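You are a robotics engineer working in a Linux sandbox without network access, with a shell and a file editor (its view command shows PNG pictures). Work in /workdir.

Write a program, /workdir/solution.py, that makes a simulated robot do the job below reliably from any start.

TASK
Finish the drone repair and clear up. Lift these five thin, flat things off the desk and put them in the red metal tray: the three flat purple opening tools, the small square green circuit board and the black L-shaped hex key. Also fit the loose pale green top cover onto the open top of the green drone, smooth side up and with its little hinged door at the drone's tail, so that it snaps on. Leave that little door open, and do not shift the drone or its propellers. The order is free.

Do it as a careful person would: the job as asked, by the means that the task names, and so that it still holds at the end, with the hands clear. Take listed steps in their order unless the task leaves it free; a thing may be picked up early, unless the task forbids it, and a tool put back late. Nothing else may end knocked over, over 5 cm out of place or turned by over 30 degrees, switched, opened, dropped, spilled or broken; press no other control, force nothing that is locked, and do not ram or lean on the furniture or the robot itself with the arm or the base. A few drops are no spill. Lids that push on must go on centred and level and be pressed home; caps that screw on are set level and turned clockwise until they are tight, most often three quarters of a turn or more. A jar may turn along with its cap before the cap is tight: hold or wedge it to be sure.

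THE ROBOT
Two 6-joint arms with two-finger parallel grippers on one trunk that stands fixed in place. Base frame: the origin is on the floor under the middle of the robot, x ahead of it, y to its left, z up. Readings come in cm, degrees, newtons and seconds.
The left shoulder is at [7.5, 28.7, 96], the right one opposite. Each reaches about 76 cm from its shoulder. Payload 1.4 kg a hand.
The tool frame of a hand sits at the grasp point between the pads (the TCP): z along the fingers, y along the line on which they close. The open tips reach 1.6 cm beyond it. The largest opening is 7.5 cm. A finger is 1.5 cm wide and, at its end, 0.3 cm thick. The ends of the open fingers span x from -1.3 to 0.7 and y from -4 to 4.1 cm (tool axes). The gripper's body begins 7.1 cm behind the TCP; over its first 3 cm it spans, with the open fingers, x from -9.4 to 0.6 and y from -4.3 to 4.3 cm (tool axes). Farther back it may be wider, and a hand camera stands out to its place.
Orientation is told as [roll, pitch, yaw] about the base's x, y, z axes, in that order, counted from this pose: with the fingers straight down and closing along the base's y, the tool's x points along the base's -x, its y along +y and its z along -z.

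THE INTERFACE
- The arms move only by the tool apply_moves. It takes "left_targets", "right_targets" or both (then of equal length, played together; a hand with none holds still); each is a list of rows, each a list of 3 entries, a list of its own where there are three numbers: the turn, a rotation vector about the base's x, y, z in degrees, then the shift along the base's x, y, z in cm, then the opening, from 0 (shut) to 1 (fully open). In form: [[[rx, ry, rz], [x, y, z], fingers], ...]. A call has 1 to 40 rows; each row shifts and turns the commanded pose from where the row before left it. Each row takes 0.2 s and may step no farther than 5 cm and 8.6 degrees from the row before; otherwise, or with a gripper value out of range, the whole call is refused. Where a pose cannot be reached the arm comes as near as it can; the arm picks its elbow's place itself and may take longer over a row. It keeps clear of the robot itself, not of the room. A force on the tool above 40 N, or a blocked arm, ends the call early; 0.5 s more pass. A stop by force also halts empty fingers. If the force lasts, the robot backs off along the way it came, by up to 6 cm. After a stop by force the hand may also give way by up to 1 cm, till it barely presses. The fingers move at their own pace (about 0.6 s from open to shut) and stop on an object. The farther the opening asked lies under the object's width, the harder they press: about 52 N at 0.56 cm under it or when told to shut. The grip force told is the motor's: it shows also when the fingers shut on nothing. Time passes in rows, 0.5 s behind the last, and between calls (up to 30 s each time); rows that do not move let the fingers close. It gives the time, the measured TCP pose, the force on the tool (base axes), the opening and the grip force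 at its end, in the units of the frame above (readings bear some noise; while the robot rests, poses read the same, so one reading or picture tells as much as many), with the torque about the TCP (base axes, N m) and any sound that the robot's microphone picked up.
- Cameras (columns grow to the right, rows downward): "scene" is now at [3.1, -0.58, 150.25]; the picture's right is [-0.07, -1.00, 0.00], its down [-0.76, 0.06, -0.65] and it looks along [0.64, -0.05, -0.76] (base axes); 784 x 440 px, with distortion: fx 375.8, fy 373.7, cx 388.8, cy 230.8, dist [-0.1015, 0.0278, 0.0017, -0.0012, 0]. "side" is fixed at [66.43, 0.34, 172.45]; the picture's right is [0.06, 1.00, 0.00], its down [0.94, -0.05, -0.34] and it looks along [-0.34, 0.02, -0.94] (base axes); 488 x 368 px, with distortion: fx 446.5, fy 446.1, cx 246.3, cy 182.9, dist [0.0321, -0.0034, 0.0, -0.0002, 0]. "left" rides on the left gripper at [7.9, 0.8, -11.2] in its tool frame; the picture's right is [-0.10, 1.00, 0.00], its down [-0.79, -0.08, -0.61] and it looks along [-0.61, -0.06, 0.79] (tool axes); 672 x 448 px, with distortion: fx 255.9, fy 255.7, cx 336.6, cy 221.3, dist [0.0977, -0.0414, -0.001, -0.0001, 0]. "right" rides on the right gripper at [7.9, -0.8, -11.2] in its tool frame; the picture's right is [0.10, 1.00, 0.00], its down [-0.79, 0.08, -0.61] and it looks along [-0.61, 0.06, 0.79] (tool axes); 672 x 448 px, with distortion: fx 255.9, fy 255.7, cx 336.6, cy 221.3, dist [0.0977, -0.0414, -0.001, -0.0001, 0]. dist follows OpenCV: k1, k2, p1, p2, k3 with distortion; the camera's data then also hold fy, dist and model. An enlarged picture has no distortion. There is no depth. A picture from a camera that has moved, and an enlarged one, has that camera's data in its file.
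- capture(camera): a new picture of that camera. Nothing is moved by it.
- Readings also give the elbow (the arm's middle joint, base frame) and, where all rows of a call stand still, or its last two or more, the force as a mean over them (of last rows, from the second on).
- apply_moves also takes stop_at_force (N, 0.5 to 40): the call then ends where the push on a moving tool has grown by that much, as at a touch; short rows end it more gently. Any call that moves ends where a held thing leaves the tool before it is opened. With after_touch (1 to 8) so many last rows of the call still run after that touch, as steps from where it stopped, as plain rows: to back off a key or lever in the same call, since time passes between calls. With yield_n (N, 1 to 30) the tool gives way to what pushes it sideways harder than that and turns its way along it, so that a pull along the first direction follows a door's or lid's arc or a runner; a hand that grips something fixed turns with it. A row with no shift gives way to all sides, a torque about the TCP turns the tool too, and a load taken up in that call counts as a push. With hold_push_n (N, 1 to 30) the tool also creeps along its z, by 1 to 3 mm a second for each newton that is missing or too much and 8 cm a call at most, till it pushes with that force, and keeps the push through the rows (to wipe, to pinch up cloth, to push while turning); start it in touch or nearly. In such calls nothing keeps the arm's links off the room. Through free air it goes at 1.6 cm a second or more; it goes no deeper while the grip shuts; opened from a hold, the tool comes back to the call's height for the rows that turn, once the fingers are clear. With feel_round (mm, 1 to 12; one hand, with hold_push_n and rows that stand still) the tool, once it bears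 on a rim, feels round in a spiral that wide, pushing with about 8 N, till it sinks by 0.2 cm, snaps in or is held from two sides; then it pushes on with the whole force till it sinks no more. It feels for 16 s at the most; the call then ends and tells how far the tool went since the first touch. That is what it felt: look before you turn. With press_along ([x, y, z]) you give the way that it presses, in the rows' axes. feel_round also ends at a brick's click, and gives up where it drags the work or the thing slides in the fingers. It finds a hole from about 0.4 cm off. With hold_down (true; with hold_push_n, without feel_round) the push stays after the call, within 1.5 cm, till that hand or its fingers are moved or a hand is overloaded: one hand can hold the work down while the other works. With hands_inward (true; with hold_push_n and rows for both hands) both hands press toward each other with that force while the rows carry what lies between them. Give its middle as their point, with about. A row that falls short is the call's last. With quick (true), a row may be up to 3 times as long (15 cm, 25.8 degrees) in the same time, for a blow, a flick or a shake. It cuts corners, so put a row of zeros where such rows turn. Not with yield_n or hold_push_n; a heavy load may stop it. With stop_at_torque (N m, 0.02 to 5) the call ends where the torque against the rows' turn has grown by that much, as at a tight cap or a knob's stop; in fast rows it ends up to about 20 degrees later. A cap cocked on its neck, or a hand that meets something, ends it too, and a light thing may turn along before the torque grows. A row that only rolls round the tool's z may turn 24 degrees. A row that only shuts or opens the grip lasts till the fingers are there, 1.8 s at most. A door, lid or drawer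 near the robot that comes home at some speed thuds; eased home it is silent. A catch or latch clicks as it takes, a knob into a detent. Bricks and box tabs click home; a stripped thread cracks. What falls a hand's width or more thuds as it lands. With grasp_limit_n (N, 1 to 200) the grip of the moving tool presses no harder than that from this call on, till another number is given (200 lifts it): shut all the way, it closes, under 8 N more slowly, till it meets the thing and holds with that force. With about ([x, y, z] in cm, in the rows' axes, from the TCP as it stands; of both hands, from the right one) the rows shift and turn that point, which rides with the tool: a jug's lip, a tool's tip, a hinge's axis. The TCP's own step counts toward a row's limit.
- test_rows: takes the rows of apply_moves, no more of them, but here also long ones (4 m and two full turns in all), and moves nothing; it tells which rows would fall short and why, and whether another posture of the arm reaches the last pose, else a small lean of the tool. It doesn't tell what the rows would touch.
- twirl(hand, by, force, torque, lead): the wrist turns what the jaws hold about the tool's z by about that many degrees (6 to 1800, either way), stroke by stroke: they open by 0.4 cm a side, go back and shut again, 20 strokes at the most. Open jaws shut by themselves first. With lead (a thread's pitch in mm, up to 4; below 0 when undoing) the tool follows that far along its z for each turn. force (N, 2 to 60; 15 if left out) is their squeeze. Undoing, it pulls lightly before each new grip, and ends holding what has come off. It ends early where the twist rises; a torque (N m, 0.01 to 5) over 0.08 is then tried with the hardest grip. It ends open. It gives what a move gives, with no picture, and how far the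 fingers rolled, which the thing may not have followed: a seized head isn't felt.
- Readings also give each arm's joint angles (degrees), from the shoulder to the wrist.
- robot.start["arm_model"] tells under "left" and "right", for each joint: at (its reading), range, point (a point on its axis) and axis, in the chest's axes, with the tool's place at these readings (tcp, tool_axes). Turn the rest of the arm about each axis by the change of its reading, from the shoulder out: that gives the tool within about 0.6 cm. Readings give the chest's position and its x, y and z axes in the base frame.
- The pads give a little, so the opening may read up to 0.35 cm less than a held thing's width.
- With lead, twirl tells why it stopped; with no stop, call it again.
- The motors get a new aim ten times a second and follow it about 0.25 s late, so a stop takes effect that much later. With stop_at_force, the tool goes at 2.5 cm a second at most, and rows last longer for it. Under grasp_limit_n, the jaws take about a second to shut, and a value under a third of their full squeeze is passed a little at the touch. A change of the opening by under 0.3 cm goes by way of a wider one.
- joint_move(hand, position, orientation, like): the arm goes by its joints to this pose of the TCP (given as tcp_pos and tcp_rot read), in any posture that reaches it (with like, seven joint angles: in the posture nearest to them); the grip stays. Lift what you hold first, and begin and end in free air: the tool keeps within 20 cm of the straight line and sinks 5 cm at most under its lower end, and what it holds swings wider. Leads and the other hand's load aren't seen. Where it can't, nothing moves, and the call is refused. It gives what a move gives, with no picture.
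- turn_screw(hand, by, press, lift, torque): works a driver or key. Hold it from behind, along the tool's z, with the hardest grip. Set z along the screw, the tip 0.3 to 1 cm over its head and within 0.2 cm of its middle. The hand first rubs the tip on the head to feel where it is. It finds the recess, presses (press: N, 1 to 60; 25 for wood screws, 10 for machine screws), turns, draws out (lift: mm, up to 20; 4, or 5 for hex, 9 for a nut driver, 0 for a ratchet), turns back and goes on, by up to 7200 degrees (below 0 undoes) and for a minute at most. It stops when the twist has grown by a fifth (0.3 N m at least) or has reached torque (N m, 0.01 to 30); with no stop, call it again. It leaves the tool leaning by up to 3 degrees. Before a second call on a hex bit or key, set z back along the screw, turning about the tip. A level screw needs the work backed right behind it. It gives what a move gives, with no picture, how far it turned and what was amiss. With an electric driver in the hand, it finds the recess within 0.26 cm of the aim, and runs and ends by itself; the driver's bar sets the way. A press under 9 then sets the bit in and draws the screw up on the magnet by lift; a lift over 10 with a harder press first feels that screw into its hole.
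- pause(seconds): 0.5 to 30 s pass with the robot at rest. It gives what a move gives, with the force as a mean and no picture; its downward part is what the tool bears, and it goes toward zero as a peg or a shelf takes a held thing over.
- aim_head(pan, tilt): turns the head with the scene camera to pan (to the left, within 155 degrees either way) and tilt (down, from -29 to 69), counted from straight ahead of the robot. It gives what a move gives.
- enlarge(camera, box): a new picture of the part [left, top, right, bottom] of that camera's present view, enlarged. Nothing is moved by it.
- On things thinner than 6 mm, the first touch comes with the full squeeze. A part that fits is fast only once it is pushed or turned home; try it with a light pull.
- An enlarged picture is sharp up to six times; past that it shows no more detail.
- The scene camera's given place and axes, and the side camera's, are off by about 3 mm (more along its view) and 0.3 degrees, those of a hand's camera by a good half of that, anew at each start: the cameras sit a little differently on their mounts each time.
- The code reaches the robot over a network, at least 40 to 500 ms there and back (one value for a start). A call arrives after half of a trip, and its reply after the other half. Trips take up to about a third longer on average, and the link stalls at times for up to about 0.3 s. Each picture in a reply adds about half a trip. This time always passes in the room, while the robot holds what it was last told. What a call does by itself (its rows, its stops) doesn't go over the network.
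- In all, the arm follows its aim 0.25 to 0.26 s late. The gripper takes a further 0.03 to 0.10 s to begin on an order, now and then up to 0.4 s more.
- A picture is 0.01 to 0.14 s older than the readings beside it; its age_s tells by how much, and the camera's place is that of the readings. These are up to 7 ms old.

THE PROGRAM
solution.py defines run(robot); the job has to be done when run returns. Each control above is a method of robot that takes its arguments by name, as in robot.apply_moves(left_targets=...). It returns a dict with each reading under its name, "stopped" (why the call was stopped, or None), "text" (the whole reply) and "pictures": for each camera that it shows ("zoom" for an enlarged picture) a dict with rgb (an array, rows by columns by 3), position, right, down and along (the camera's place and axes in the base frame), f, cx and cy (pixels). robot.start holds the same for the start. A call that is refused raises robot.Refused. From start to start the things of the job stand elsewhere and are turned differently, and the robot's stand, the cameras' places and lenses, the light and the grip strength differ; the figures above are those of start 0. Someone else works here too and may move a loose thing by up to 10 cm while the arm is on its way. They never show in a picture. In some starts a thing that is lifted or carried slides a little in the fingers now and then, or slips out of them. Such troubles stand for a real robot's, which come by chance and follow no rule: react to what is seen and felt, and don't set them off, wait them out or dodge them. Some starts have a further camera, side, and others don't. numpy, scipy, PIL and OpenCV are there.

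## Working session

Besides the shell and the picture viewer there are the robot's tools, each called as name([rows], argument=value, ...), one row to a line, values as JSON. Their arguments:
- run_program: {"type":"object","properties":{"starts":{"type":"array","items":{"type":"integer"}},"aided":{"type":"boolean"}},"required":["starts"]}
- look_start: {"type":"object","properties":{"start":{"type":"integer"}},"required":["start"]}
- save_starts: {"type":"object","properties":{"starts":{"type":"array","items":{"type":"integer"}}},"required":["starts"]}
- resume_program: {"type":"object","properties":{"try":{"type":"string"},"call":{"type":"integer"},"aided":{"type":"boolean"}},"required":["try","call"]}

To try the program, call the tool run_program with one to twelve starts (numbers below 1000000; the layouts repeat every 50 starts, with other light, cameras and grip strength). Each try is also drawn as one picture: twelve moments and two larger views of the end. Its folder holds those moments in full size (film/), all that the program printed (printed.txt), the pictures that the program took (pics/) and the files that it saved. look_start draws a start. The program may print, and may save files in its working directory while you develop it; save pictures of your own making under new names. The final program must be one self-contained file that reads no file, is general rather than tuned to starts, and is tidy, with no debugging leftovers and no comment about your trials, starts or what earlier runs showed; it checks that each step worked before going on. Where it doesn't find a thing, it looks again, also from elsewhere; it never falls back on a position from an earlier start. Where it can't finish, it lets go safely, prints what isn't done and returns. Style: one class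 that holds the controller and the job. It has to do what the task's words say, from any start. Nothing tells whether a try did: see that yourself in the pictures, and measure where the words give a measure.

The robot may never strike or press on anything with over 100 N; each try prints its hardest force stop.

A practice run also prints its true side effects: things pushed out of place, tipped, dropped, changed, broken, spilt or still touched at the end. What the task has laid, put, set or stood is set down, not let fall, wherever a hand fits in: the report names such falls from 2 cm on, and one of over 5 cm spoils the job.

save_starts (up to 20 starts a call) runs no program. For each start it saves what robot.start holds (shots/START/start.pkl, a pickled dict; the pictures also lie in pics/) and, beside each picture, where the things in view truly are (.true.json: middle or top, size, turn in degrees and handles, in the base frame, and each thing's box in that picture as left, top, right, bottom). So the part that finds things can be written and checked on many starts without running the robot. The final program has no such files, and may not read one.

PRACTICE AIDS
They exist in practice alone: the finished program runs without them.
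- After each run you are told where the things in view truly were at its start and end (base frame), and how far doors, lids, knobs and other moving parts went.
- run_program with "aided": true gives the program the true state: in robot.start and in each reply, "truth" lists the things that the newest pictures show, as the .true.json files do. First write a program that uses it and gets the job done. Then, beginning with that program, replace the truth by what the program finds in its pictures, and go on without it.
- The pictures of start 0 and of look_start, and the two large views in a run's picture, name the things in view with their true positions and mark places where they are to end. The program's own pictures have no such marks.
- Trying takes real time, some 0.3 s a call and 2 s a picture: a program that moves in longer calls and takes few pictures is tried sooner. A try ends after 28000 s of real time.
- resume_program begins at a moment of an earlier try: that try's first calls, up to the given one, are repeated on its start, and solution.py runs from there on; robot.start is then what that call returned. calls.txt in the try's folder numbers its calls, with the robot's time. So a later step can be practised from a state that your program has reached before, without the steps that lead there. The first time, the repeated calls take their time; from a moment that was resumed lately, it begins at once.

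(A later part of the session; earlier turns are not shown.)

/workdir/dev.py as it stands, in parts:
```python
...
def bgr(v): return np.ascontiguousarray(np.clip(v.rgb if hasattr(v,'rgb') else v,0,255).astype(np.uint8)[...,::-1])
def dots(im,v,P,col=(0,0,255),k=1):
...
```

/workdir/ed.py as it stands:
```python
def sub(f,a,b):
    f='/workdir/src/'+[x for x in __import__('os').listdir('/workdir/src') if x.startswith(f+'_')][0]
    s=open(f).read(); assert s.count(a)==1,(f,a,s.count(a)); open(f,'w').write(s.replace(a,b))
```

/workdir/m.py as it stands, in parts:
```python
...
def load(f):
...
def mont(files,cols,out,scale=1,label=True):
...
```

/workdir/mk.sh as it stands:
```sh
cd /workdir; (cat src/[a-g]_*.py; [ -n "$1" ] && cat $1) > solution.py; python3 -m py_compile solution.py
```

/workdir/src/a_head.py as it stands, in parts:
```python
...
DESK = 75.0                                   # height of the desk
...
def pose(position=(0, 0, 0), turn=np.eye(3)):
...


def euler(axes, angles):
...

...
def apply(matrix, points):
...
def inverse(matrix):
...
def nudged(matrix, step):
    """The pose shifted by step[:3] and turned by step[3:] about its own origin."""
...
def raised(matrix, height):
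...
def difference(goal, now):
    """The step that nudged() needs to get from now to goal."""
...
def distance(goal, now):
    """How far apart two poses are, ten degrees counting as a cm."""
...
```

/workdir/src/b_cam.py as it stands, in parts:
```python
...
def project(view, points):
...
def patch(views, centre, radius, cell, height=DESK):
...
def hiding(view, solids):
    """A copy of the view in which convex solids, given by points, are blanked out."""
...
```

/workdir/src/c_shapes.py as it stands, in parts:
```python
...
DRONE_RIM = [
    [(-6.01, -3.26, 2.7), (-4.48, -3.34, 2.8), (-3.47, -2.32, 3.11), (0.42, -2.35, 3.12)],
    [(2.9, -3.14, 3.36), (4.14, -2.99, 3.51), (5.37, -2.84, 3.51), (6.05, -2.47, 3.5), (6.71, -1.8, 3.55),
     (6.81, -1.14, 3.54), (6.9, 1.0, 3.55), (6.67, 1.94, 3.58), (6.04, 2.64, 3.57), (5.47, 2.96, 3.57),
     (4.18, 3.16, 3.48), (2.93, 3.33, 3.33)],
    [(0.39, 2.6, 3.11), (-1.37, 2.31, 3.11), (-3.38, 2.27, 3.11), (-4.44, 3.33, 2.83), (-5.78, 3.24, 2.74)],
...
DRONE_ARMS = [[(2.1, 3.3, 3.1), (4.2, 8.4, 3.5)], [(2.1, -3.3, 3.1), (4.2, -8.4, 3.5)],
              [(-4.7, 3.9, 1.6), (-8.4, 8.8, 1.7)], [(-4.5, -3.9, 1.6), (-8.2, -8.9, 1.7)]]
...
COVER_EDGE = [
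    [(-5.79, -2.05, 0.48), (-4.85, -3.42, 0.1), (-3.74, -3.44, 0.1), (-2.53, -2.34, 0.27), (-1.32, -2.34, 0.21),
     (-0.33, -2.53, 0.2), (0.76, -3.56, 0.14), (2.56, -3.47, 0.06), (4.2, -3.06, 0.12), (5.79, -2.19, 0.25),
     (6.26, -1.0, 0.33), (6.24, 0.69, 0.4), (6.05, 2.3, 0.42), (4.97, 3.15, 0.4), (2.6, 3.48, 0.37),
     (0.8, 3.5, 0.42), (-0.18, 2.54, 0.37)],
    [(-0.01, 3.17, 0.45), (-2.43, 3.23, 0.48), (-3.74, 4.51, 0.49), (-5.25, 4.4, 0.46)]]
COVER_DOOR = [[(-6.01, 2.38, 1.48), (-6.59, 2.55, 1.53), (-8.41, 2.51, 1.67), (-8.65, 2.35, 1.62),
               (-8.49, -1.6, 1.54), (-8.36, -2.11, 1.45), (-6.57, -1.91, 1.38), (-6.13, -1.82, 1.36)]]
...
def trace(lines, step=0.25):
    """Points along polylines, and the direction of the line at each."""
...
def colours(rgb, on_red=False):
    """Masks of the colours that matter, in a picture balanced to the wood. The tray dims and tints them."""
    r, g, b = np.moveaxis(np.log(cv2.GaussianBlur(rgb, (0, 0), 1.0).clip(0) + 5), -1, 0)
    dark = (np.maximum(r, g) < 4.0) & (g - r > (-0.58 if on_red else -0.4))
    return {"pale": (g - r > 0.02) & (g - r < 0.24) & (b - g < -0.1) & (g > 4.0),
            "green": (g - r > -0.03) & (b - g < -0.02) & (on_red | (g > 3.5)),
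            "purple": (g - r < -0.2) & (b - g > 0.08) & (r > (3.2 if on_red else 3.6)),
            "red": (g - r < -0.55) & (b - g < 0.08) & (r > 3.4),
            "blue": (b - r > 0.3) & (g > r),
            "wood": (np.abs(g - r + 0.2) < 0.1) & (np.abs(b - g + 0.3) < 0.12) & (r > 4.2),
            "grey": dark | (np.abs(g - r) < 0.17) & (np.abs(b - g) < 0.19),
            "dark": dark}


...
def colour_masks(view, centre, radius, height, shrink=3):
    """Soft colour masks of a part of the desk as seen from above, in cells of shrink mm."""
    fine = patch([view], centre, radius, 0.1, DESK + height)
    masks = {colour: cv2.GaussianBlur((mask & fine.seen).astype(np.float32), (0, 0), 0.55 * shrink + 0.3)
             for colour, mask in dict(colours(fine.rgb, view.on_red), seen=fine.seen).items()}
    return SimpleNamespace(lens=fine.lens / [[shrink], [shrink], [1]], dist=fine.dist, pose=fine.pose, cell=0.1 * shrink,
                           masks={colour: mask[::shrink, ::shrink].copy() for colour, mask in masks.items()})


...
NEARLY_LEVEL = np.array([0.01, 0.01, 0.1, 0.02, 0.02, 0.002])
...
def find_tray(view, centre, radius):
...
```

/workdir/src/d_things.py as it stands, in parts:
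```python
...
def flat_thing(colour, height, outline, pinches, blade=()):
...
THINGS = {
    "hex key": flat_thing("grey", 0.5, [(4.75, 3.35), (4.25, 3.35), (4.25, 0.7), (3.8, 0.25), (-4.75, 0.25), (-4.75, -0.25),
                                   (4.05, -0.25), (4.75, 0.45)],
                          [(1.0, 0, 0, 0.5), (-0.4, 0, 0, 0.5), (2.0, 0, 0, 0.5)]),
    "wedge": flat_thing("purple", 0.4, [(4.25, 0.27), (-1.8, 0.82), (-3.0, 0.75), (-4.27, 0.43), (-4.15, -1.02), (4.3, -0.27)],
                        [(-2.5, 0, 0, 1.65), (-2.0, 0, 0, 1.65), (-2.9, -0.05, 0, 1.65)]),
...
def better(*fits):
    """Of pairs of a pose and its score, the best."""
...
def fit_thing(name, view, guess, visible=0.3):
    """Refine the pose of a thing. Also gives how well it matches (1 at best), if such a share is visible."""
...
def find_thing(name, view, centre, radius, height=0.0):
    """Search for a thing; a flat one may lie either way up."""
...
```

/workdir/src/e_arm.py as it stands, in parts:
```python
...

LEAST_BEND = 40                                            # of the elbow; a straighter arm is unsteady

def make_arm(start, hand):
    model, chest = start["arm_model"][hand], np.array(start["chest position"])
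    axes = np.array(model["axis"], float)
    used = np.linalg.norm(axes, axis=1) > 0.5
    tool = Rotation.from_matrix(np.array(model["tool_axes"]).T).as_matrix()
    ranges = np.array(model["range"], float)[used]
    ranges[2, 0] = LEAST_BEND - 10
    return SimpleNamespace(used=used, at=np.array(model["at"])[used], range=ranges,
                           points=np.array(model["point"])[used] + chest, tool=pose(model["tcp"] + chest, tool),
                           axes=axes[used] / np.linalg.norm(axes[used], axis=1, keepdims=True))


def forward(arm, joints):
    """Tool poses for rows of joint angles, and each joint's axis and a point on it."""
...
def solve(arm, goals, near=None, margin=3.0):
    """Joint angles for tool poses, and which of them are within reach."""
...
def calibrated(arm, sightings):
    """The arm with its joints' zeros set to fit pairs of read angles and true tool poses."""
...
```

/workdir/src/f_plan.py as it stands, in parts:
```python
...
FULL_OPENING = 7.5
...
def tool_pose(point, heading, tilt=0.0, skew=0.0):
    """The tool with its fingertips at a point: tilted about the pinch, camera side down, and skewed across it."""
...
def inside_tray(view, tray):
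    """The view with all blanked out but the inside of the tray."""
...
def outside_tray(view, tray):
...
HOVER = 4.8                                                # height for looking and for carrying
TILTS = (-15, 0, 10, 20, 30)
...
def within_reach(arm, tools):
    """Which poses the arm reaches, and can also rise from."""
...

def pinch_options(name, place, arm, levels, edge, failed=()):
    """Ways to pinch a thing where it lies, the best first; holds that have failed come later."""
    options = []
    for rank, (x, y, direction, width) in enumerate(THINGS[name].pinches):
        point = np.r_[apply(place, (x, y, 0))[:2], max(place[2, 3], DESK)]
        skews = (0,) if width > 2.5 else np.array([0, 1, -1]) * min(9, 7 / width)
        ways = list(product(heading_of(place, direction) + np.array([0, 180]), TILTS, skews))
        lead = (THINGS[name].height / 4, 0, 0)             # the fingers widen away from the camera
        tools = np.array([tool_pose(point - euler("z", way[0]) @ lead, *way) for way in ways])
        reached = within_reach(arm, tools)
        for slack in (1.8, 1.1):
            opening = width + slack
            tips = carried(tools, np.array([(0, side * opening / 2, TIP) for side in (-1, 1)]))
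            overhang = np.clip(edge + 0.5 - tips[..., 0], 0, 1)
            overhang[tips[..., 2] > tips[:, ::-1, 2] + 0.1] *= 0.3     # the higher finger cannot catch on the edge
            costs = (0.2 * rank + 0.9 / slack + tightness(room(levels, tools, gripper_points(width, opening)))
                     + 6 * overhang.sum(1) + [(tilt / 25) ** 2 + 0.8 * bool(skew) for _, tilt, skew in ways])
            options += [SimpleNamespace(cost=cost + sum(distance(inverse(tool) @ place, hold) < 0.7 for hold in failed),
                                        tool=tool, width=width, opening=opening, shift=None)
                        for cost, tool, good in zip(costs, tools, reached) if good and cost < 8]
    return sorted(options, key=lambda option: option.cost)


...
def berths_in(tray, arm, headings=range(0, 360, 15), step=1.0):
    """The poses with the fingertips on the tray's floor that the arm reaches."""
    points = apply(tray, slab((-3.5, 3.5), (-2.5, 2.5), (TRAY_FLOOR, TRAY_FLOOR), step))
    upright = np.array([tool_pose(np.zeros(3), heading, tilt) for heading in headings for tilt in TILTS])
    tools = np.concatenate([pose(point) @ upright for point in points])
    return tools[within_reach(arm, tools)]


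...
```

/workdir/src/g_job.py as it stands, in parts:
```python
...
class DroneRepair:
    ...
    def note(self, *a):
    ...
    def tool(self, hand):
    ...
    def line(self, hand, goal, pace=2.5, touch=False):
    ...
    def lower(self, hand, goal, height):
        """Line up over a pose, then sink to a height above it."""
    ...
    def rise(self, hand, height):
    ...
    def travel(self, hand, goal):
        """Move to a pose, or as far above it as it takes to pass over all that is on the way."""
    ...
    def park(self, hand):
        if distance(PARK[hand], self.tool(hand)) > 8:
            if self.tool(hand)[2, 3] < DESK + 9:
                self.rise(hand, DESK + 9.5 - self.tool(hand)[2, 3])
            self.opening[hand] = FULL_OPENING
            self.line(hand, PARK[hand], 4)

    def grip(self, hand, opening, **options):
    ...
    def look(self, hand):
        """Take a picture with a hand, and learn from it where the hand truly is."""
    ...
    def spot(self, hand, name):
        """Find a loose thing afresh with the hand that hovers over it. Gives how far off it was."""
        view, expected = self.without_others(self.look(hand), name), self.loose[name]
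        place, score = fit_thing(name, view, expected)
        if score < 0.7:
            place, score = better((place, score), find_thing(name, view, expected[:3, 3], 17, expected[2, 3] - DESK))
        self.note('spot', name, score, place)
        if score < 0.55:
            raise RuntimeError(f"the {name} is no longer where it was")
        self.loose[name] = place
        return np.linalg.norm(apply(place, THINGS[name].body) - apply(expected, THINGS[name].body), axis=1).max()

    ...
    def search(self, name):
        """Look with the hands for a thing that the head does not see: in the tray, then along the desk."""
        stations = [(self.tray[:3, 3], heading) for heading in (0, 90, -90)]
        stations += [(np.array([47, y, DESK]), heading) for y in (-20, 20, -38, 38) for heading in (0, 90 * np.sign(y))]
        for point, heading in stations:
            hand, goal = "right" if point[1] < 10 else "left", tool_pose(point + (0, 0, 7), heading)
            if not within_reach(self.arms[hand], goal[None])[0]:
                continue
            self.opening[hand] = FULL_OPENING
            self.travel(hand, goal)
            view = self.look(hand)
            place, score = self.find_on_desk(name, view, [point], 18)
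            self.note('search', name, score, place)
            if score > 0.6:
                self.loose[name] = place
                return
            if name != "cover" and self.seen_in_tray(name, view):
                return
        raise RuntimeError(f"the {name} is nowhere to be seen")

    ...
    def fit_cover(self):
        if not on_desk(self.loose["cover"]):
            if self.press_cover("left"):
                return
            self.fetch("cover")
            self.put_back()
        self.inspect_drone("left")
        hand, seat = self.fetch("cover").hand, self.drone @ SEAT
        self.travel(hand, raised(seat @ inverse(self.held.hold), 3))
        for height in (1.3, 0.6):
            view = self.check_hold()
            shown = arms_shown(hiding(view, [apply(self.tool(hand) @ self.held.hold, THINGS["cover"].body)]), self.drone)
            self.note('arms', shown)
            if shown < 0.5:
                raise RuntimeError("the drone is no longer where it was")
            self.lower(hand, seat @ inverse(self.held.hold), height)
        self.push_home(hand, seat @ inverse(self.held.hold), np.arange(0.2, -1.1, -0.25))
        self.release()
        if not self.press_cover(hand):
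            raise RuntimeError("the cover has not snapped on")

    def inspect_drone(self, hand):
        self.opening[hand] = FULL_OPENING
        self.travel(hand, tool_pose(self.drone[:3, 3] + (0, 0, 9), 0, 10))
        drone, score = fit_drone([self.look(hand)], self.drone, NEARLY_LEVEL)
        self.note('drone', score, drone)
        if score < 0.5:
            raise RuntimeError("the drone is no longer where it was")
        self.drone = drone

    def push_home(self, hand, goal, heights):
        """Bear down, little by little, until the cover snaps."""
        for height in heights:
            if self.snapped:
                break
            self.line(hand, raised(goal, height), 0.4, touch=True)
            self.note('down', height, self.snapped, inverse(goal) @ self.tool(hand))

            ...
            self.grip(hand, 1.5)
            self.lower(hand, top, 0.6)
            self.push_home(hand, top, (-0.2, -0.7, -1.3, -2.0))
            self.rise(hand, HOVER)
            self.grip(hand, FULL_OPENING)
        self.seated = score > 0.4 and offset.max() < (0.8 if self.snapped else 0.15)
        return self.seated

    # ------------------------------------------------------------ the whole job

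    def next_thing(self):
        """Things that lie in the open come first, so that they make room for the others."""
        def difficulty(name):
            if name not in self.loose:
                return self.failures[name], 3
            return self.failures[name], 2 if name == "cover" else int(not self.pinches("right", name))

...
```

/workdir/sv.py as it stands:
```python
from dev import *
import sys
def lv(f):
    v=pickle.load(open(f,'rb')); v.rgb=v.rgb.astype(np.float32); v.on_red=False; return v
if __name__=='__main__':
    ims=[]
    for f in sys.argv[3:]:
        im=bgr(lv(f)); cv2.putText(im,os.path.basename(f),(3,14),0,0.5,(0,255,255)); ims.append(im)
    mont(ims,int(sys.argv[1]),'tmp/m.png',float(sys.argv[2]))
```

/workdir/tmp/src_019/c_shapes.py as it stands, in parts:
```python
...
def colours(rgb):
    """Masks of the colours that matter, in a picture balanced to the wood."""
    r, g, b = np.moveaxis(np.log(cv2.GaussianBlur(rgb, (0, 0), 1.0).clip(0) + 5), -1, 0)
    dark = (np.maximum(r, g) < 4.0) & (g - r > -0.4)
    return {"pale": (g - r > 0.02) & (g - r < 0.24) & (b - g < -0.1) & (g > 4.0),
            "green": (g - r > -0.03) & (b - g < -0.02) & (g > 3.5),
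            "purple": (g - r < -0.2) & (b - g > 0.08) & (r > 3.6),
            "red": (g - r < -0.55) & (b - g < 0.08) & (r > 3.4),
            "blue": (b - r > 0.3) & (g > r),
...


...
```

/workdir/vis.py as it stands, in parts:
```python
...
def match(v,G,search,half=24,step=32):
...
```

View /workdir/tmp/m.png

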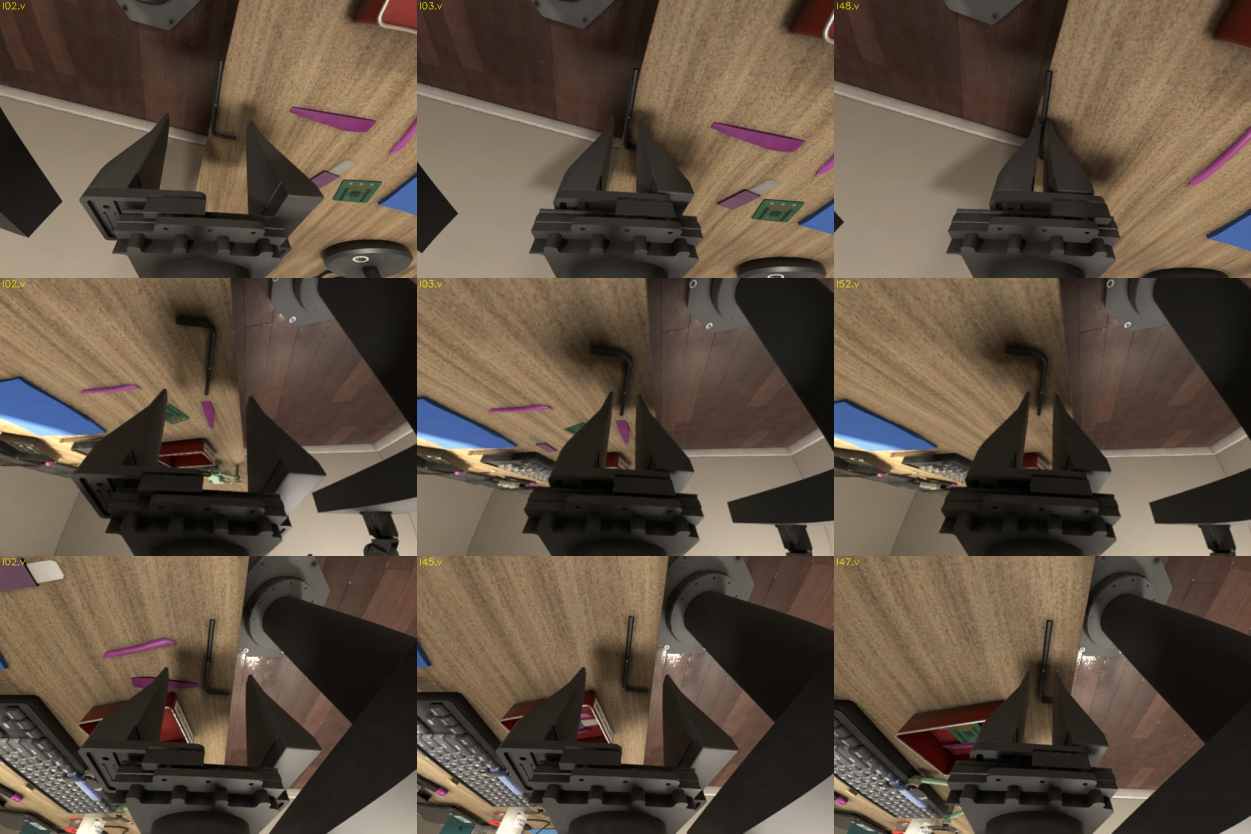

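```bash
cd /workdir && python3 - <<'E'
from sv import *
st=pickle.load(open('shots/1/start.pkl','rb')); a=make_arm(st,'right'); a.range[2,0]=2
S=[lv(f'runs/021_start1/l{n:02d}.v') for n in range(1,8)]
c=calibrated(a,[(v.joints,v.tool) for v in S]); print(a.at-c.at)
for v in S: print(v.joints,difference(v.tool,forward(a,v.joints)[0][0]),difference(v.tool,forward(c,v.joints)[0][0]))
for h in (0,2,4.8,8):
    G=pose((41.92,1.05,77.14+h),euler('xyz',(180,0,172))); print(h,solve(c,G)[0],solve(a,G)[0])
ims=[]
for r,n,x,y in (('021_start4',3,40.2,-19),('021_start6',3,42.6,-21),('021_start6',52,42.6,-21),('021_start1',3,31,-14),('021_start10',47,35,0)):
    v=lv(f'runs/{r}/l{n:02d}.v'); p=patch([v],(x,y),6.5,0.1,DESK+0.3)
    rr,g,b=np.moveaxis(np.log(cv2.GaussianBlur(p.rgb,(0,0),1.0).clip(0)+5),-1,0)
    f=lambda x,lo,hi: cv2.applyColorMap(np.uint8(np.clip(np.round((x-lo)/(hi-lo)*10)/10,0,1)*255),cv2.COLORMAP_TURBO)
    ims.append(np.vstack([bgr(255*(p.rgb/255).clip(0,1)**0.6),f(rr,2.5,5),f(b-rr,-0.8,0.2),np.uint8(colours(p.rgb)['grey']&p.seen)[...,None].repeat(3,2)*255]))
cv2.imwrite('tmp/m.png',cv2.resize(np.hstack(ims),None,fx=1.6,fy=1.6))
E
grep -n "hex key" runs/021_start10/log.txt | head -5 | cut -c1-150
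```

```text
[-0.8  -1.74  2.25 -1.71 -2.13  4.37]
[ 22.56   8.32 123.78  47.78  90.34 104.26] [-0.07  0.02  0.63  3.31 -1.79 -5.5 ] [-0.01 -0.07  0.52  0.78 -1.58 -0.39]
[ 23.14  17.79 126.48  39.21  92.79  99.01] [-0.06  0.07  0.49  3.18 -2.1  -5.76] [ 0.02 -0.07  0.31  0.83 -1.64 -0.52]
[ 23.49  21.93 127.36  33.24  92.42  99.39] [-0.07  0.01  0.52  3.23 -1.96 -5.66] [ 0.   -0.11  0.25  0.83 -1.57 -0.45]
[ 22.78  25.62 128.22  29.26  91.75  98.68] [-0.03  0.01  0.55  3.27 -2.04 -5.73] [ 0.03 -0.13  0.23  0.92 -1.65 -0.5 ]
[ 20.75  23.08 117.26  42.99  91.82  96.66] [-0.08  0.03  0.48  3.07 -2.14 -5.51] [-0.06 -0.1   0.23  0.75 -1.66 -0.27]
[38.02 66.99 41.42 74.71 92.27 32.74] [-0.81 -0.07 -0.11  3.02 -1.03 -5.78] [-0.97 -0.49 -0.59  0.64 -1.21 -0.55]
[37.83 71.47 35.63 75.28 92.18 40.26] [-0.93 -0.18 -0.12  2.98 -0.89 -5.68] [-1.2  -0.63 -0.66  0.57 -1.1  -0.47]
0 [[37.9  66.89 49.97 64.35 92.13 40.73]] [[37.1  65.15 52.22 62.63 90.   45.09]]
2 [[37.9  65.41 48.23 67.56 92.13 40.73]] [[37.1  63.67 50.49 65.85 90.   45.09]]
4.8 [[37.9  63.96 44.63 72.62 92.13 40.73]] [[37.1  62.22 46.88 70.9  90.   45.09]]
8 [[37.9  63.49 38.25 79.46 92.13 40.73]] [[37.1  61.75 40.51 77.75 90.   45.09]]
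7:   8 L00 stock hex key 0.86 [32.97 -8.92 75.00 | 0.0 0.0 84.6]
9:   8 L00 plan hex key right 32.92 -9.44 75.00 h85 t-0 s0 op2.3 cost 1.2/2.1 -> 42.22 0.03 75.20 h15 t-0 s0
10:  41 L02 spot hex key 0.68 [36.40 2.49 75.00 | 180.0 0.0 101.8]
11:  41 L02 SETBACK there is no way to get at the hex key
18:  54 L02 stock hex key 0.87 [32.97 -8.94 75.00 | 0.0 0.0 84.5]
```

View /workdir/tmp/m.png

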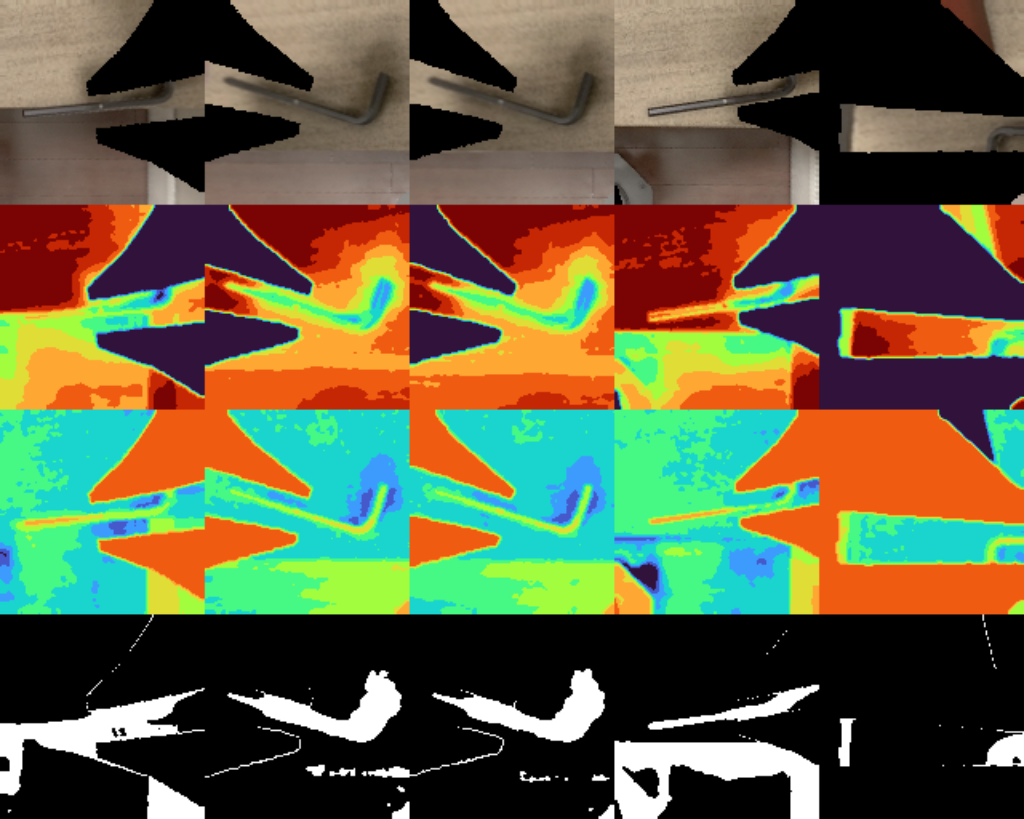

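```bash
cd /workdir
for s in 0 2 1 4 10; do echo == $s; grep -E "plan cover left [0-9]|shut cover|hold cover|arms|down|snap|seated" runs/021_start$s/log.txt | cut -c6-100 | awk '{$1=$1};1' | head -19; done
```

```text
== 0
L34 plan cover left 47.82 32.20 75.23 h-88 t30 s0 op7.2 cost 2.4/4.6 -> 48.02 17.59 78.50 h-7 t
L36 shut cover 5.30 [47.74 33.22 76.75 | -179.9 30.6 92.8]
L37 hold cover 0.70 [-0.31 -0.16 -0.11 | -0.8 -2.0 -0.8]
L38 hold cover 0.76 [0.14 0.08 0.17 | -0.2 -2.1 0.3]
L39 hold cover 0.75 [-0.00 -0.07 -0.02 | -0.4 0.2 -0.4]
L39 arms 0.68
L40 hold cover 0.69 [0.12 -0.07 0.09 | 0.6 -1.2 -0.2]
L40 arms 0.73
L40 down 0.20 False [-0.26 0.12 -0.13 | -0.1 0.0 -0.1]
L40 down -0.05 False [-0.24 -0.12 -0.07 | -0.0 -0.2 0.2]
L40 down -0.30 False [-0.39 0.03 0.05 | -0.0 -0.8 -0.2]
L40 down -0.55 False [-0.35 -0.09 0.10 | 0.1 -0.8 -0.1]
L40 down -0.80 False [-0.47 -0.10 0.20 | 0.2 -1.3 -0.1]
L40 down -1.05 False [-0.57 -0.17 0.28 | 0.2 -1.8 -0.1]
L41 seated 0.50 False [-0.46 -0.02 0.28 | -4.4 2.4 0.3]
L41 down -0.20 False [0.13 0.07 0.28 | -0.1 0.3 0.0]
L41 EVENT snap None 48.65 17.31 79.50 h-6 t10 s0
L41 down -0.70 True [0.11 0.10 0.34 | -0.0 0.2 0.0]
L42 seated 0.71 True [0.52 -0.03 -0.04 | 0.3 -0.2 -0.9]
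== 2
L38 plan cover left 47.67 30.99 75.22 h-88 t30 s0 op7.2 cost 2.4/6.4 -> 41.30 13.29 78.31 h-3 t
L40 shut cover 5.25 [47.81 31.90 76.79 | 179.8 30.1 92.1]
L41 hold cover 0.72 [0.09 0.03 0.17 | -1.2 -2.3 -1.0]
L42 hold cover 0.70 [0.07 0.00 0.13 | 0.6 -1.0 0.1]
L43 hold cover 0.71 [0.02 0.03 0.03 | 0.4 -0.2 0.5]
L43 arms 0.72
L44 hold cover 0.75 [0.02 -0.04 0.02 | 0.1 -0.4 -0.6]
L44 arms 0.74
L44 down 0.20 False [-0.53 -0.06 -0.36 | 0.1 -0.8 -0.3]
L44 down -0.05 False [-0.41 -0.19 -0.23 | 0.3 -0.9 -0.1]
L44 down -0.30 False [-0.50 -0.08 -0.17 | 0.4 -1.1 -0.2]
L44 down -0.55 False [-0.53 -0.17 -0.09 | 0.7 -1.5 -0.3]
L44 EVENT snap None 41.72 13.22 78.62 h-2 t30 s-2
L44 down -0.80 True [-0.65 -0.24 -0.02 | 0.5 -1.7 -0.2]
L45 seated 0.42 True [0.09 0.01 -0.32 | -1.2 2.8 2.7]
== 1
L38 plan cover left 40.59 40.18 75.00 h90 t-0 s0 op7.2 cost 1.0/5.0 -> 43.23 17.26 78.33 h-26 t
L40 shut cover 5.39 [40.69 40.33 76.62 | -180.0 -0.0 -89.7]
L41 hold cover 0.86 [0.09 0.03 -0.21 | -0.2 -0.6 -0.3]
L42 hold cover 0.88 [0.00 0.01 -0.02 | -0.1 -0.2 0.1]
L43 hold cover 0.67 [0.00 0.08 0.07 | 0.1 0.5 0.1]
L43 arms 0.99
L44 hold cover 0.76 [0.02 -0.04 -0.03 | -0.3 -0.2 0.0]
L44 arms 1.00
L44 down 0.20 False [-0.22 -0.03 -0.38 | -0.1 -0.3 -0.2]
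L44 down -0.05 False [-0.19 0.16 -0.08 | -0.2 -0.3 0.2]
L44 down -0.30 False [-0.23 -0.02 0.03 | 0.0 -0.4 -0.0]
L44 down -0.55 False [-0.26 0.02 0.22 | -0.2 -0.4 0.3]
L44 down -0.80 False [-0.28 0.15 0.26 | -0.1 -0.5 -0.1]
L44 down -1.05 False [-0.30 -0.00 0.33 | -0.1 -0.4 0.1]
L45 seated 0.79 False [-0.25 -0.01 -0.14 | 1.4 -1.5 -0.5]
L45 down -0.20 False [-0.10 -0.10 -0.44 | -0.0 -0.0 -0.1]
L45 down -0.70 False [-0.06 0.06 -0.41 | -0.1 -0.1 -0.2]
L45 down -1.30 False [-0.09 -0.11 -0.35 | 0.0 -0.1 0.0]
L45 down -2.00 False [-0.07 0.05 -0.28 | -0.1 -0.2 -0.2]
== 4
L34 plan cover left 55.12 33.38 75.23 h-89 t30 s0 op7.2 cost 2.4/6.4 -> 46.07 14.09 78.45 h11 t
L36 shut cover 5.29 [55.19 34.44 76.56 | 179.8 30.1 92.0]
L37 hold cover 0.73 [-0.52 0.03 0.18 | -0.2 -2.9 -0.6]
L38 hold cover 0.72 [0.12 -0.09 -0.05 | -0.8 0.0 -1.2]
L39 hold cover 0.62 [0.04 0.08 0.17 | 0.9 -1.4 0.2]
L39 arms 0.64
L40 hold cover 0.67 [0.00 0.03 0.04 | 0.3 0.0 0.7]
L40 arms 0.65
L40 down 0.20 False [-0.27 -0.20 -0.37 | 0.4 -0.5 0.2]
L40 down -0.05 False [-0.24 -0.11 -0.25 | 0.2 -0.6 -0.2]
L40 down -0.30 False [-0.27 -0.08 -0.19 | 0.4 -0.6 0.0]
L40 EVENT snap None 46.53 14.13 78.38 h13 t28 s-2
L40 down -0.55 True [-0.29 -0.08 -0.15 | 0.2 -0.7 -0.3]
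L41 seated 0.71 True [0.08 -0.10 0.05 | -0.3 -0.5 0.4]
== 10
L35 plan cover left 42.15 36.51 75.00 h93 t-0 s0 op7.2 cost 1.0/3.2 -> 43.85 19.38 78.22 h-80 t
L37 shut cover 5.44 [42.05 36.42 76.17 | 179.8 -0.3 -88.4]
L38 hold cover 0.86 [0.20 0.09 -0.21 | -1.1 -0.5 0.9]
L39 hold cover 0.86 [0.02 0.01 0.03 | -0.1 0.2 0.1]
L40 hold cover 0.85 [0.04 -0.03 -0.03 | -0.7 -0.6 0.0]
L40 arms 1.00
L41 hold cover 0.84 [0.02 -0.01 0.06 | -0.0 0.7 0.0]
L41 arms 1.00
L41 down 0.20 False [-0.11 -0.06 -0.02 | 0.2 -0.0 0.2]
L41 down -0.05 False [0.01 0.01 -0.05 | -0.0 -0.1 -0.4]
L41 EVENT snap None 43.95 19.24 77.93 h-82 t-3 s-1
L41 down -0.30 True [-0.03 -0.06 0.13 | -0.2 0.6 0.2]
L42 seated 0.82 True [0.13 0.02 -0.03 | -1.6 -0.8 -0.1]
```

```bash
cd /workdir && grep -E " drone " runs/021_start1/log.txt | head -7 | cut -c1-90; python3 - <<'E'
from sv import *
SEAT = pose((0.92, -0.08, 3.33), euler("xyz", (-1.2, -2.4, -0.2)))
ims=[]
for r,n in (('021_start1',30),('021_start1',31),('021_start1',45),('021_start1',46),('021_start0',41),('021_start0',42)):
    v=lv(f'runs/{r}/l{n:02d}.v'); 
    if n==30: continue
    if n==31: v.drone=lv(f'runs/{r}/l32.v').drone
    im=cv2.resize(bgr(v),None,fx=2.4,fy=2.4,interpolation=cv2.INTER_CUBIC)
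    dots(im,v,apply(v.drone,trace(DRONE_RIM+DRONE_ARMS,0.5)[0]),(0,0,255),2.4)
    if n!=31: dots(im,v,apply(v.drone@SEAT,trace(COVER_EDGE+COVER_DOOR,0.5)[0]),(255,0,0),2.4)
    c=(project(v,v.drone[:3,3]+(0,0,3.3))*2.4).astype(int); y=max(0,c[1]-290); x=max(0,c[0]-180)
    ims.append(im[y:y+500,x:x+360])
mont(ims,5,'tmp/m.png',0.85)
E
```

```text
   8 L00 stock drone 0.99 [43.92 13.96 74.99 | 0.1 -0.2 167.4]
  91 L07 stock drone 0.99 [43.91 13.96 74.99 | 0.1 -0.2 167.3]
 148 L10 stock drone 0.99 [43.91 13.96 74.99 | 0.1 -0.2 167.3]
 228 L16 stock drone 0.96 [43.17 17.66 74.99 | 0.2 -0.2 153.9]
 358 L32 drone 0.91 [43.07 17.66 75.01 | 0.7 -0.7 154.1]
 489 L46 stock drone 0.11 [50.18 22.32 75.00 | -0.0 -0.0 41.6]
 565 L52 stock drone 0.14 [27.98 13.60 75.00 | -0.0 0.0 108.4]
```

View /workdir/tmp/m.png

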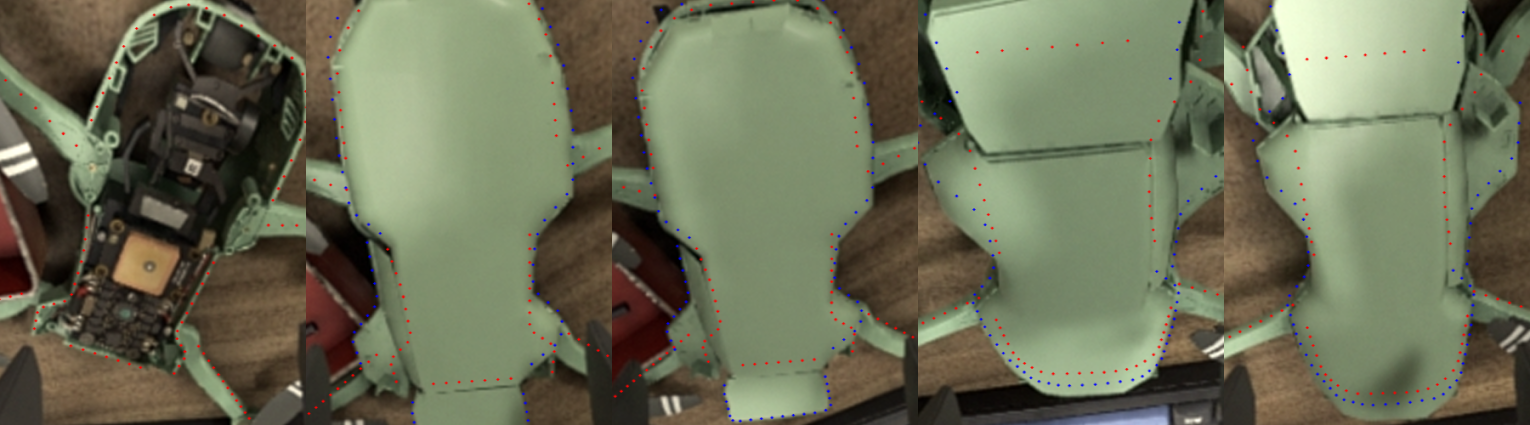

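```bash
cd /workdir && python3 - <<'E'
from ed import sub
sub('e','LEAST_BEND = 40 ','LEAST_BEND = 52 ')
sub('e','LEAST_BEND - 10','LEAST_BEND - 12')
sub('f','for heading in headings for tilt in TILTS])','for heading in headings for tilt in (*TILTS, 40)])')
sub('f','''def pinch_options(''','''def over(arm, point):
    """The most upright pose in which an arm reaches a point with its fingertips."""
    bearing = np.degrees(np.arctan2(*(point - arm.points[0])[1::-1]))
    tools = np.array([tool_pose(point, bearing, tilt) for tilt in (0, 10, 20, 30, 40)])
    return tools[np.r_[within_reach(arm, tools)[:-1], True].argmax()]


def pinch_options(''')
sub('c','''    return {"pale"''','''    thin = cv2.morphologyEx(b - r, cv2.MORPH_TOPHAT, np.ones((11, 11), np.uint8))
    return {"steel": (thin > 0.14) & (g - r > -0.7) & (b - g < 0.1),
            "pale"''')
sub('c','(g - r > (-0.58 if on_red else -0.4))','(g - r > -0.4)')
sub('c','The tray dims and tints them.','The tray dims them.')
sub('c','''    masks = {colour: cv2.GaussianBlur((mask & fine.seen)''','''    seen = cv2.erode(np.uint8(fine.seen), np.ones((3, 3), np.uint8)) > 0
    masks = {colour: cv2.GaussianBlur((mask & seen)''')
sub('c','seen=fine.seen).items()','seen=seen).items()')
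sub('d','flat_thing("grey", 0.5,','flat_thing("steel", 0.5,')
sub('g','pose((0.92, -0.08, 3.33)','pose((1.02, -0.08, 3.33)')
sub('g','''            place, score = better((place, score), find_thing(name, view, expected[:3, 3], 17, expected[2, 3] - DESK))
''','''            other = find_thing(name, outside_tray(view, self.tray), expected[:3, 3], 17, expected[2, 3] - DESK)
            place, score = other if other[1] > score + 0.1 else (place, score)
''')
sub('g','if shown < 0.5:','if shown < 0.4:')
sub('g','''        for height in (1.3, 0.6):
''','''        for height in (1.3, 0.7):
''')
sub('g','self.push_home(hand, seat @ inverse(self.held.hold), np.arange(0.2, -1.1, -0.25))','self.push_home(hand, seat @ inverse(self.held.hold), 0.4, 0.45)')
sub('g','self.travel(hand, tool_pose(self.drone[:3, 3] + (0, 0, 9), 0, 10))','self.travel(hand, over(self.arms[hand], self.drone[:3, 3] + (0, 0, 9)))')
s=open('src/g_job.py').read()
a=s.index('    def push_home'); b=s.index('    # ------------------------------------------------------------ the whole job')
s=s[:a]+'''    def push_home(self, hand, goal, start, most):
        """Sink little by little until the cover snaps, or the hand is held up by so much."""
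        for height in np.arange(start, -0.5 - most, -0.25):
            self.line(hand, raised(goal, height), 0.4, touch=True)
            self.note('down', height, self.snapped, difference(self.tool(hand), goal)[:3] @ self.drone[:3, :3])
            if self.snapped or self.tool(hand)[2, 3] - goal[2, 3] - height > most:
                break

    def press_cover(self, hand):
        """Whether the cover is fast in its seat; if it only lies there, it is first pressed from above."""
        seat = self.drone @ SEAT
        top = over(self.arms[hand], apply(seat, (-0.3, 0, 1.2)))
        self.travel(hand, raised(top, HOVER - 1))
        offset = self.cover_offset(hand, seat)
        if offset < 0.8 and not self.snapped:
            self.grip(hand, 1.5)
            self.lower(hand, top, 0.6)
            self.push_home(hand, top, -0.1, 1.6)
            self.rise(hand, HOVER - 1)
            self.grip(hand, FULL_OPENING)
            offset = self.cover_offset(hand, seat)
        self.seated = self.snapped and offset < 1.0
        return self.seated

    def cover_offset(self, hand, seat):
        """How far the cover is seen to lie from its seat."""
        view, body = self.look(hand), THINGS["cover"].body
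        place, score = better(*[fit_cover([view], seat @ pose((shift, 0, 0)), NEARLY_LEVEL) for shift in (0, -0.5, 0.5)])
        self.note('seated', score, self.snapped, inverse(seat) @ place)
        return np.linalg.norm(apply(place, body) - apply(seat, body), axis=1).mean() if score > 0.35 else np.inf

'''+s[b:]
a=s.index('        stations = [(self.tray[:3, 3], heading)'); b=s.index('            self.opening[hand] = FULL_OPENING\n            self.travel(hand, goal)')
s=s[:a]+'''        points = [self.tray[:3, 3]] + [np.array([47, y, DESK]) for y in (-20, 20, -38, 38)]
        for point, turn in product(points, (0, -70, 70)):
            hand = "right" if point[1] < 10 else "left"
            goal = nudged(over(self.arms[hand], point + (0, 0, 7)), np.r_[np.zeros(5), turn])
            if not solve(self.arms[hand], goal)[1][0]:
                continue
'''+s[b:]
open('src/g_job.py','w').write(s)
E
sh mk.sh xdbg.py
cat > t18.py <<'E'
# replay the fits of a thing on the saved looks of runs
from sv import *
import sys,re
name=sys.argv[1]
for d in sorted(sum([glob.glob('runs/'+a+'*') for a in sys.argv[2:]],[])):
    if not os.path.exists(d+'/log.txt'): continue
    out=[]
    for l in open(d+'/log.txt'):
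        m=re.match(r' *\d+ L(\d+) (spot|hold|in tray) '+name+r' (-?[\d.]+)',l)
        if not m: continue
        v=lv(f'{d}/l{int(m[1]):02d}.v')
        if m[2]=='spot': G=v.loose[name]
        elif m[2]=='hold': G=v.tool@v.held['hold']
        else:
            P,q=find_thing(name,inside_tray(v,v.tray),v.tray[:3,3],9,0.4); out.append('T%s:%s>%.2f'%(m[1],m[3],q)); continue
        P,q=fit_thing(name,v,G); out.append('%s%s:%s>%.2f(%.1f)'%(m[2][0],m[1],m[3],q,distance(P,G)))
    print(d[5:],' '.join(out))
E
python3 t18.py "hex key" 021; python3 - <<'E'
from sv import *
for i in range(12):
    c=lv(f'tmp/chart{i}.v'); c.hidden=cv2.dilate(np.uint8(~c.seen), np.ones((5, 5))); T,_=find_tray(c,(47,0),32); c=outside_tray(c,T)
    P,q=find_thing('hex key',c,(49,-24),33); body=apply(P,THINGS['hex key'].body); P2,q2=find_thing('hex key',hiding(c,[body]),(49,-24),33)
    print(i,'%.2f'%q,P[:2,3],'next %.2f'%q2,P2[:2,3],end=' | ')
E
grep "pry tool" runs/021_start4/log.txt | cut -c1-110 | sed -n '5,16p'
```

```text
021_start0 s02:0.80>0.55(0.1) s03:0.89>0.62(0.2) h04:0.82>0.73(0.8) h05:0.82>0.74(0.2) h06:0.73>0.96(0.1) h07:0.62>0.85(0.2) T08:0.65>0.85
021_start1 s02:0.87>0.72(0.1) s03:0.84>0.58(0.1) h04:0.65>0.55(0.2) h05:0.65>0.60(0.1) h06:0.51>0.65(0.2) h07:0.46>0.62(0.1) T60:0.63>0.59
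021_start10 s02:0.68>0.76(0.0) s43:0.64>0.80(0.1) s44:0.62>0.77(0.1) s45:0.70>0.80(0.1) s46:0.67>0.77(0.1) s47:0.60>0.77(0.1) s48:0.66>0.78(0.1) s49:0.62>0.77(0.1) s50:0.78>0.02(0.6) s51:0.70>0.77(0.1) s52:0.66>0.83(0.0) s53:0.64>0.81(0.1) h54:0.46>0.39(0.2) h55:0.47>0.42(0.3) h56:0.14>0.15(1.7) h57:0.24>0.30(1.1) T58:0.56>0.61
021_start2 s02:0.91>0.72(0.0) s03:0.91>0.78(0.0) h04:0.85>0.79(0.3) h05:0.81>0.79(0.1) h06:0.68>0.94(0.3) h07:0.64>0.91(0.1) T08:0.75>0.79
021_start4 s02:0.74>0.74(0.0) s03:0.53>0.74(0.2) s42:0.74>0.76(0.0) s43:0.51>0.75(0.2) s46:0.75>0.75(0.0) s47:0.58>0.71(0.1) h48:0.39>-0.00(0.3) h49:0.00>-0.00(0.4) h50:-0.02>0.03(0.8) h51:0.32>0.06(0.9) T52:0.52>0.53
021_start6 s02:0.70>0.68(0.1) s03:0.46>0.78(0.7) s51:0.67>0.69(0.1) s52:0.49>0.78(0.7) s53:0.64>0.66(0.1) s54:0.55>0.78(0.2) s55:0.67>0.65(0.1) s56:0.51>0.81(0.6) s57:0.67>0.65(0.1) s58:0.51>0.77(0.8) s59:0.65>0.70(0.1) s60:0.59>0.75(0.1) h61:0.36>0.92(0.3) h62:0.90>0.58(0.6) h63:0.72>0.89(0.2) h64:0.55>0.68(1.2) T65:0.53>0.53
0 0.80 [ 35.84 -18.34] next 0.59 [ 76. -53.] | 1 0.75 [ 31.09 -14.33] next 0.47 [ 46.53 -25.63] | 2 0.76 [ 41.77 -17.34] next 0.63 [ 75.  -54.1] | 3 0.72 [ 36.53 -22.63] next 0.52 [ 46.34 -27.91] | 4 0.78 [ 39.98 -18.73] next 0.57 [ 64.03 -24.18] | 5 0.75 [ 39.72 -21.87] next 0.61 [ 75.29 -54.08] | 6 0.77 [ 42.61 -20.49] next 0.43 [ 53.86 -13.  ] | 7 0.76 [ 40.4  -22.21] next 0.59 [ 75.53 -53.78] | 8 0.80 [ 38.11 -28.21] next 0.47 [ 40.54 -47.28] | 9 0.77 [ 48.27 -23.33] next 0.55 [ 44.87 -35.96] | 10 0.76 [33.03 -8.95] next 0.60 [ 70.65 -53.88] | 11 0.74 [ 46.75 -28.24] next 0.57 [52.26  3.14] |  258 L26 spot pry tool 0.96 [60.10 -15.65 75.00 | 0.0 0.0 102.4]
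 272 L27 spot pry tool 0.97 [56.66 -16.72 75.00 | 0.0 0.0 95.9]
 272 L27 plan pry tool right 56.69 -16.95 75.06 h-84 t10 s9 op2.5 cost 1.9/6.9 -> 53.96 -3.87 77.12 h60 t20 s0
 280 L28 spot pry tool 0.95 [56.80 -16.64 75.00 | 0.0 0.0 95.4]
 291 L29 spot pry tool 0.97 [56.77 -16.55 75.00 | 0.0 0.0 95.4]
 300 L29 shut pry tool 0.03 [56.73 -16.34 77.02 | 170.3 9.7 96.0]
 302 L29 SETBACK the fingers missed the pry tool
 311 L29 stock pry tool 0.97 [56.95 -16.59 75.00 | 0.0 0.0 97.8]
 451 L43 stock pry tool 0.97 [56.95 -16.59 75.00 | 0.0 0.0 97.8]
 451 L43 plan pry tool right 56.88 -16.06 75.12 h-82 t-15 s9 op2.5 cost 2.1/6.7 -> 50.49 -2.08 76.49 h-75 t-15
 472 L44 spot pry tool 0.95 [57.05 -16.57 75.00 | 0.0 0.0 97.7]
 482 L45 spot pry tool 1.03 [57.09 -16.60 75.00 | 0.0 0.0 98.2]
```

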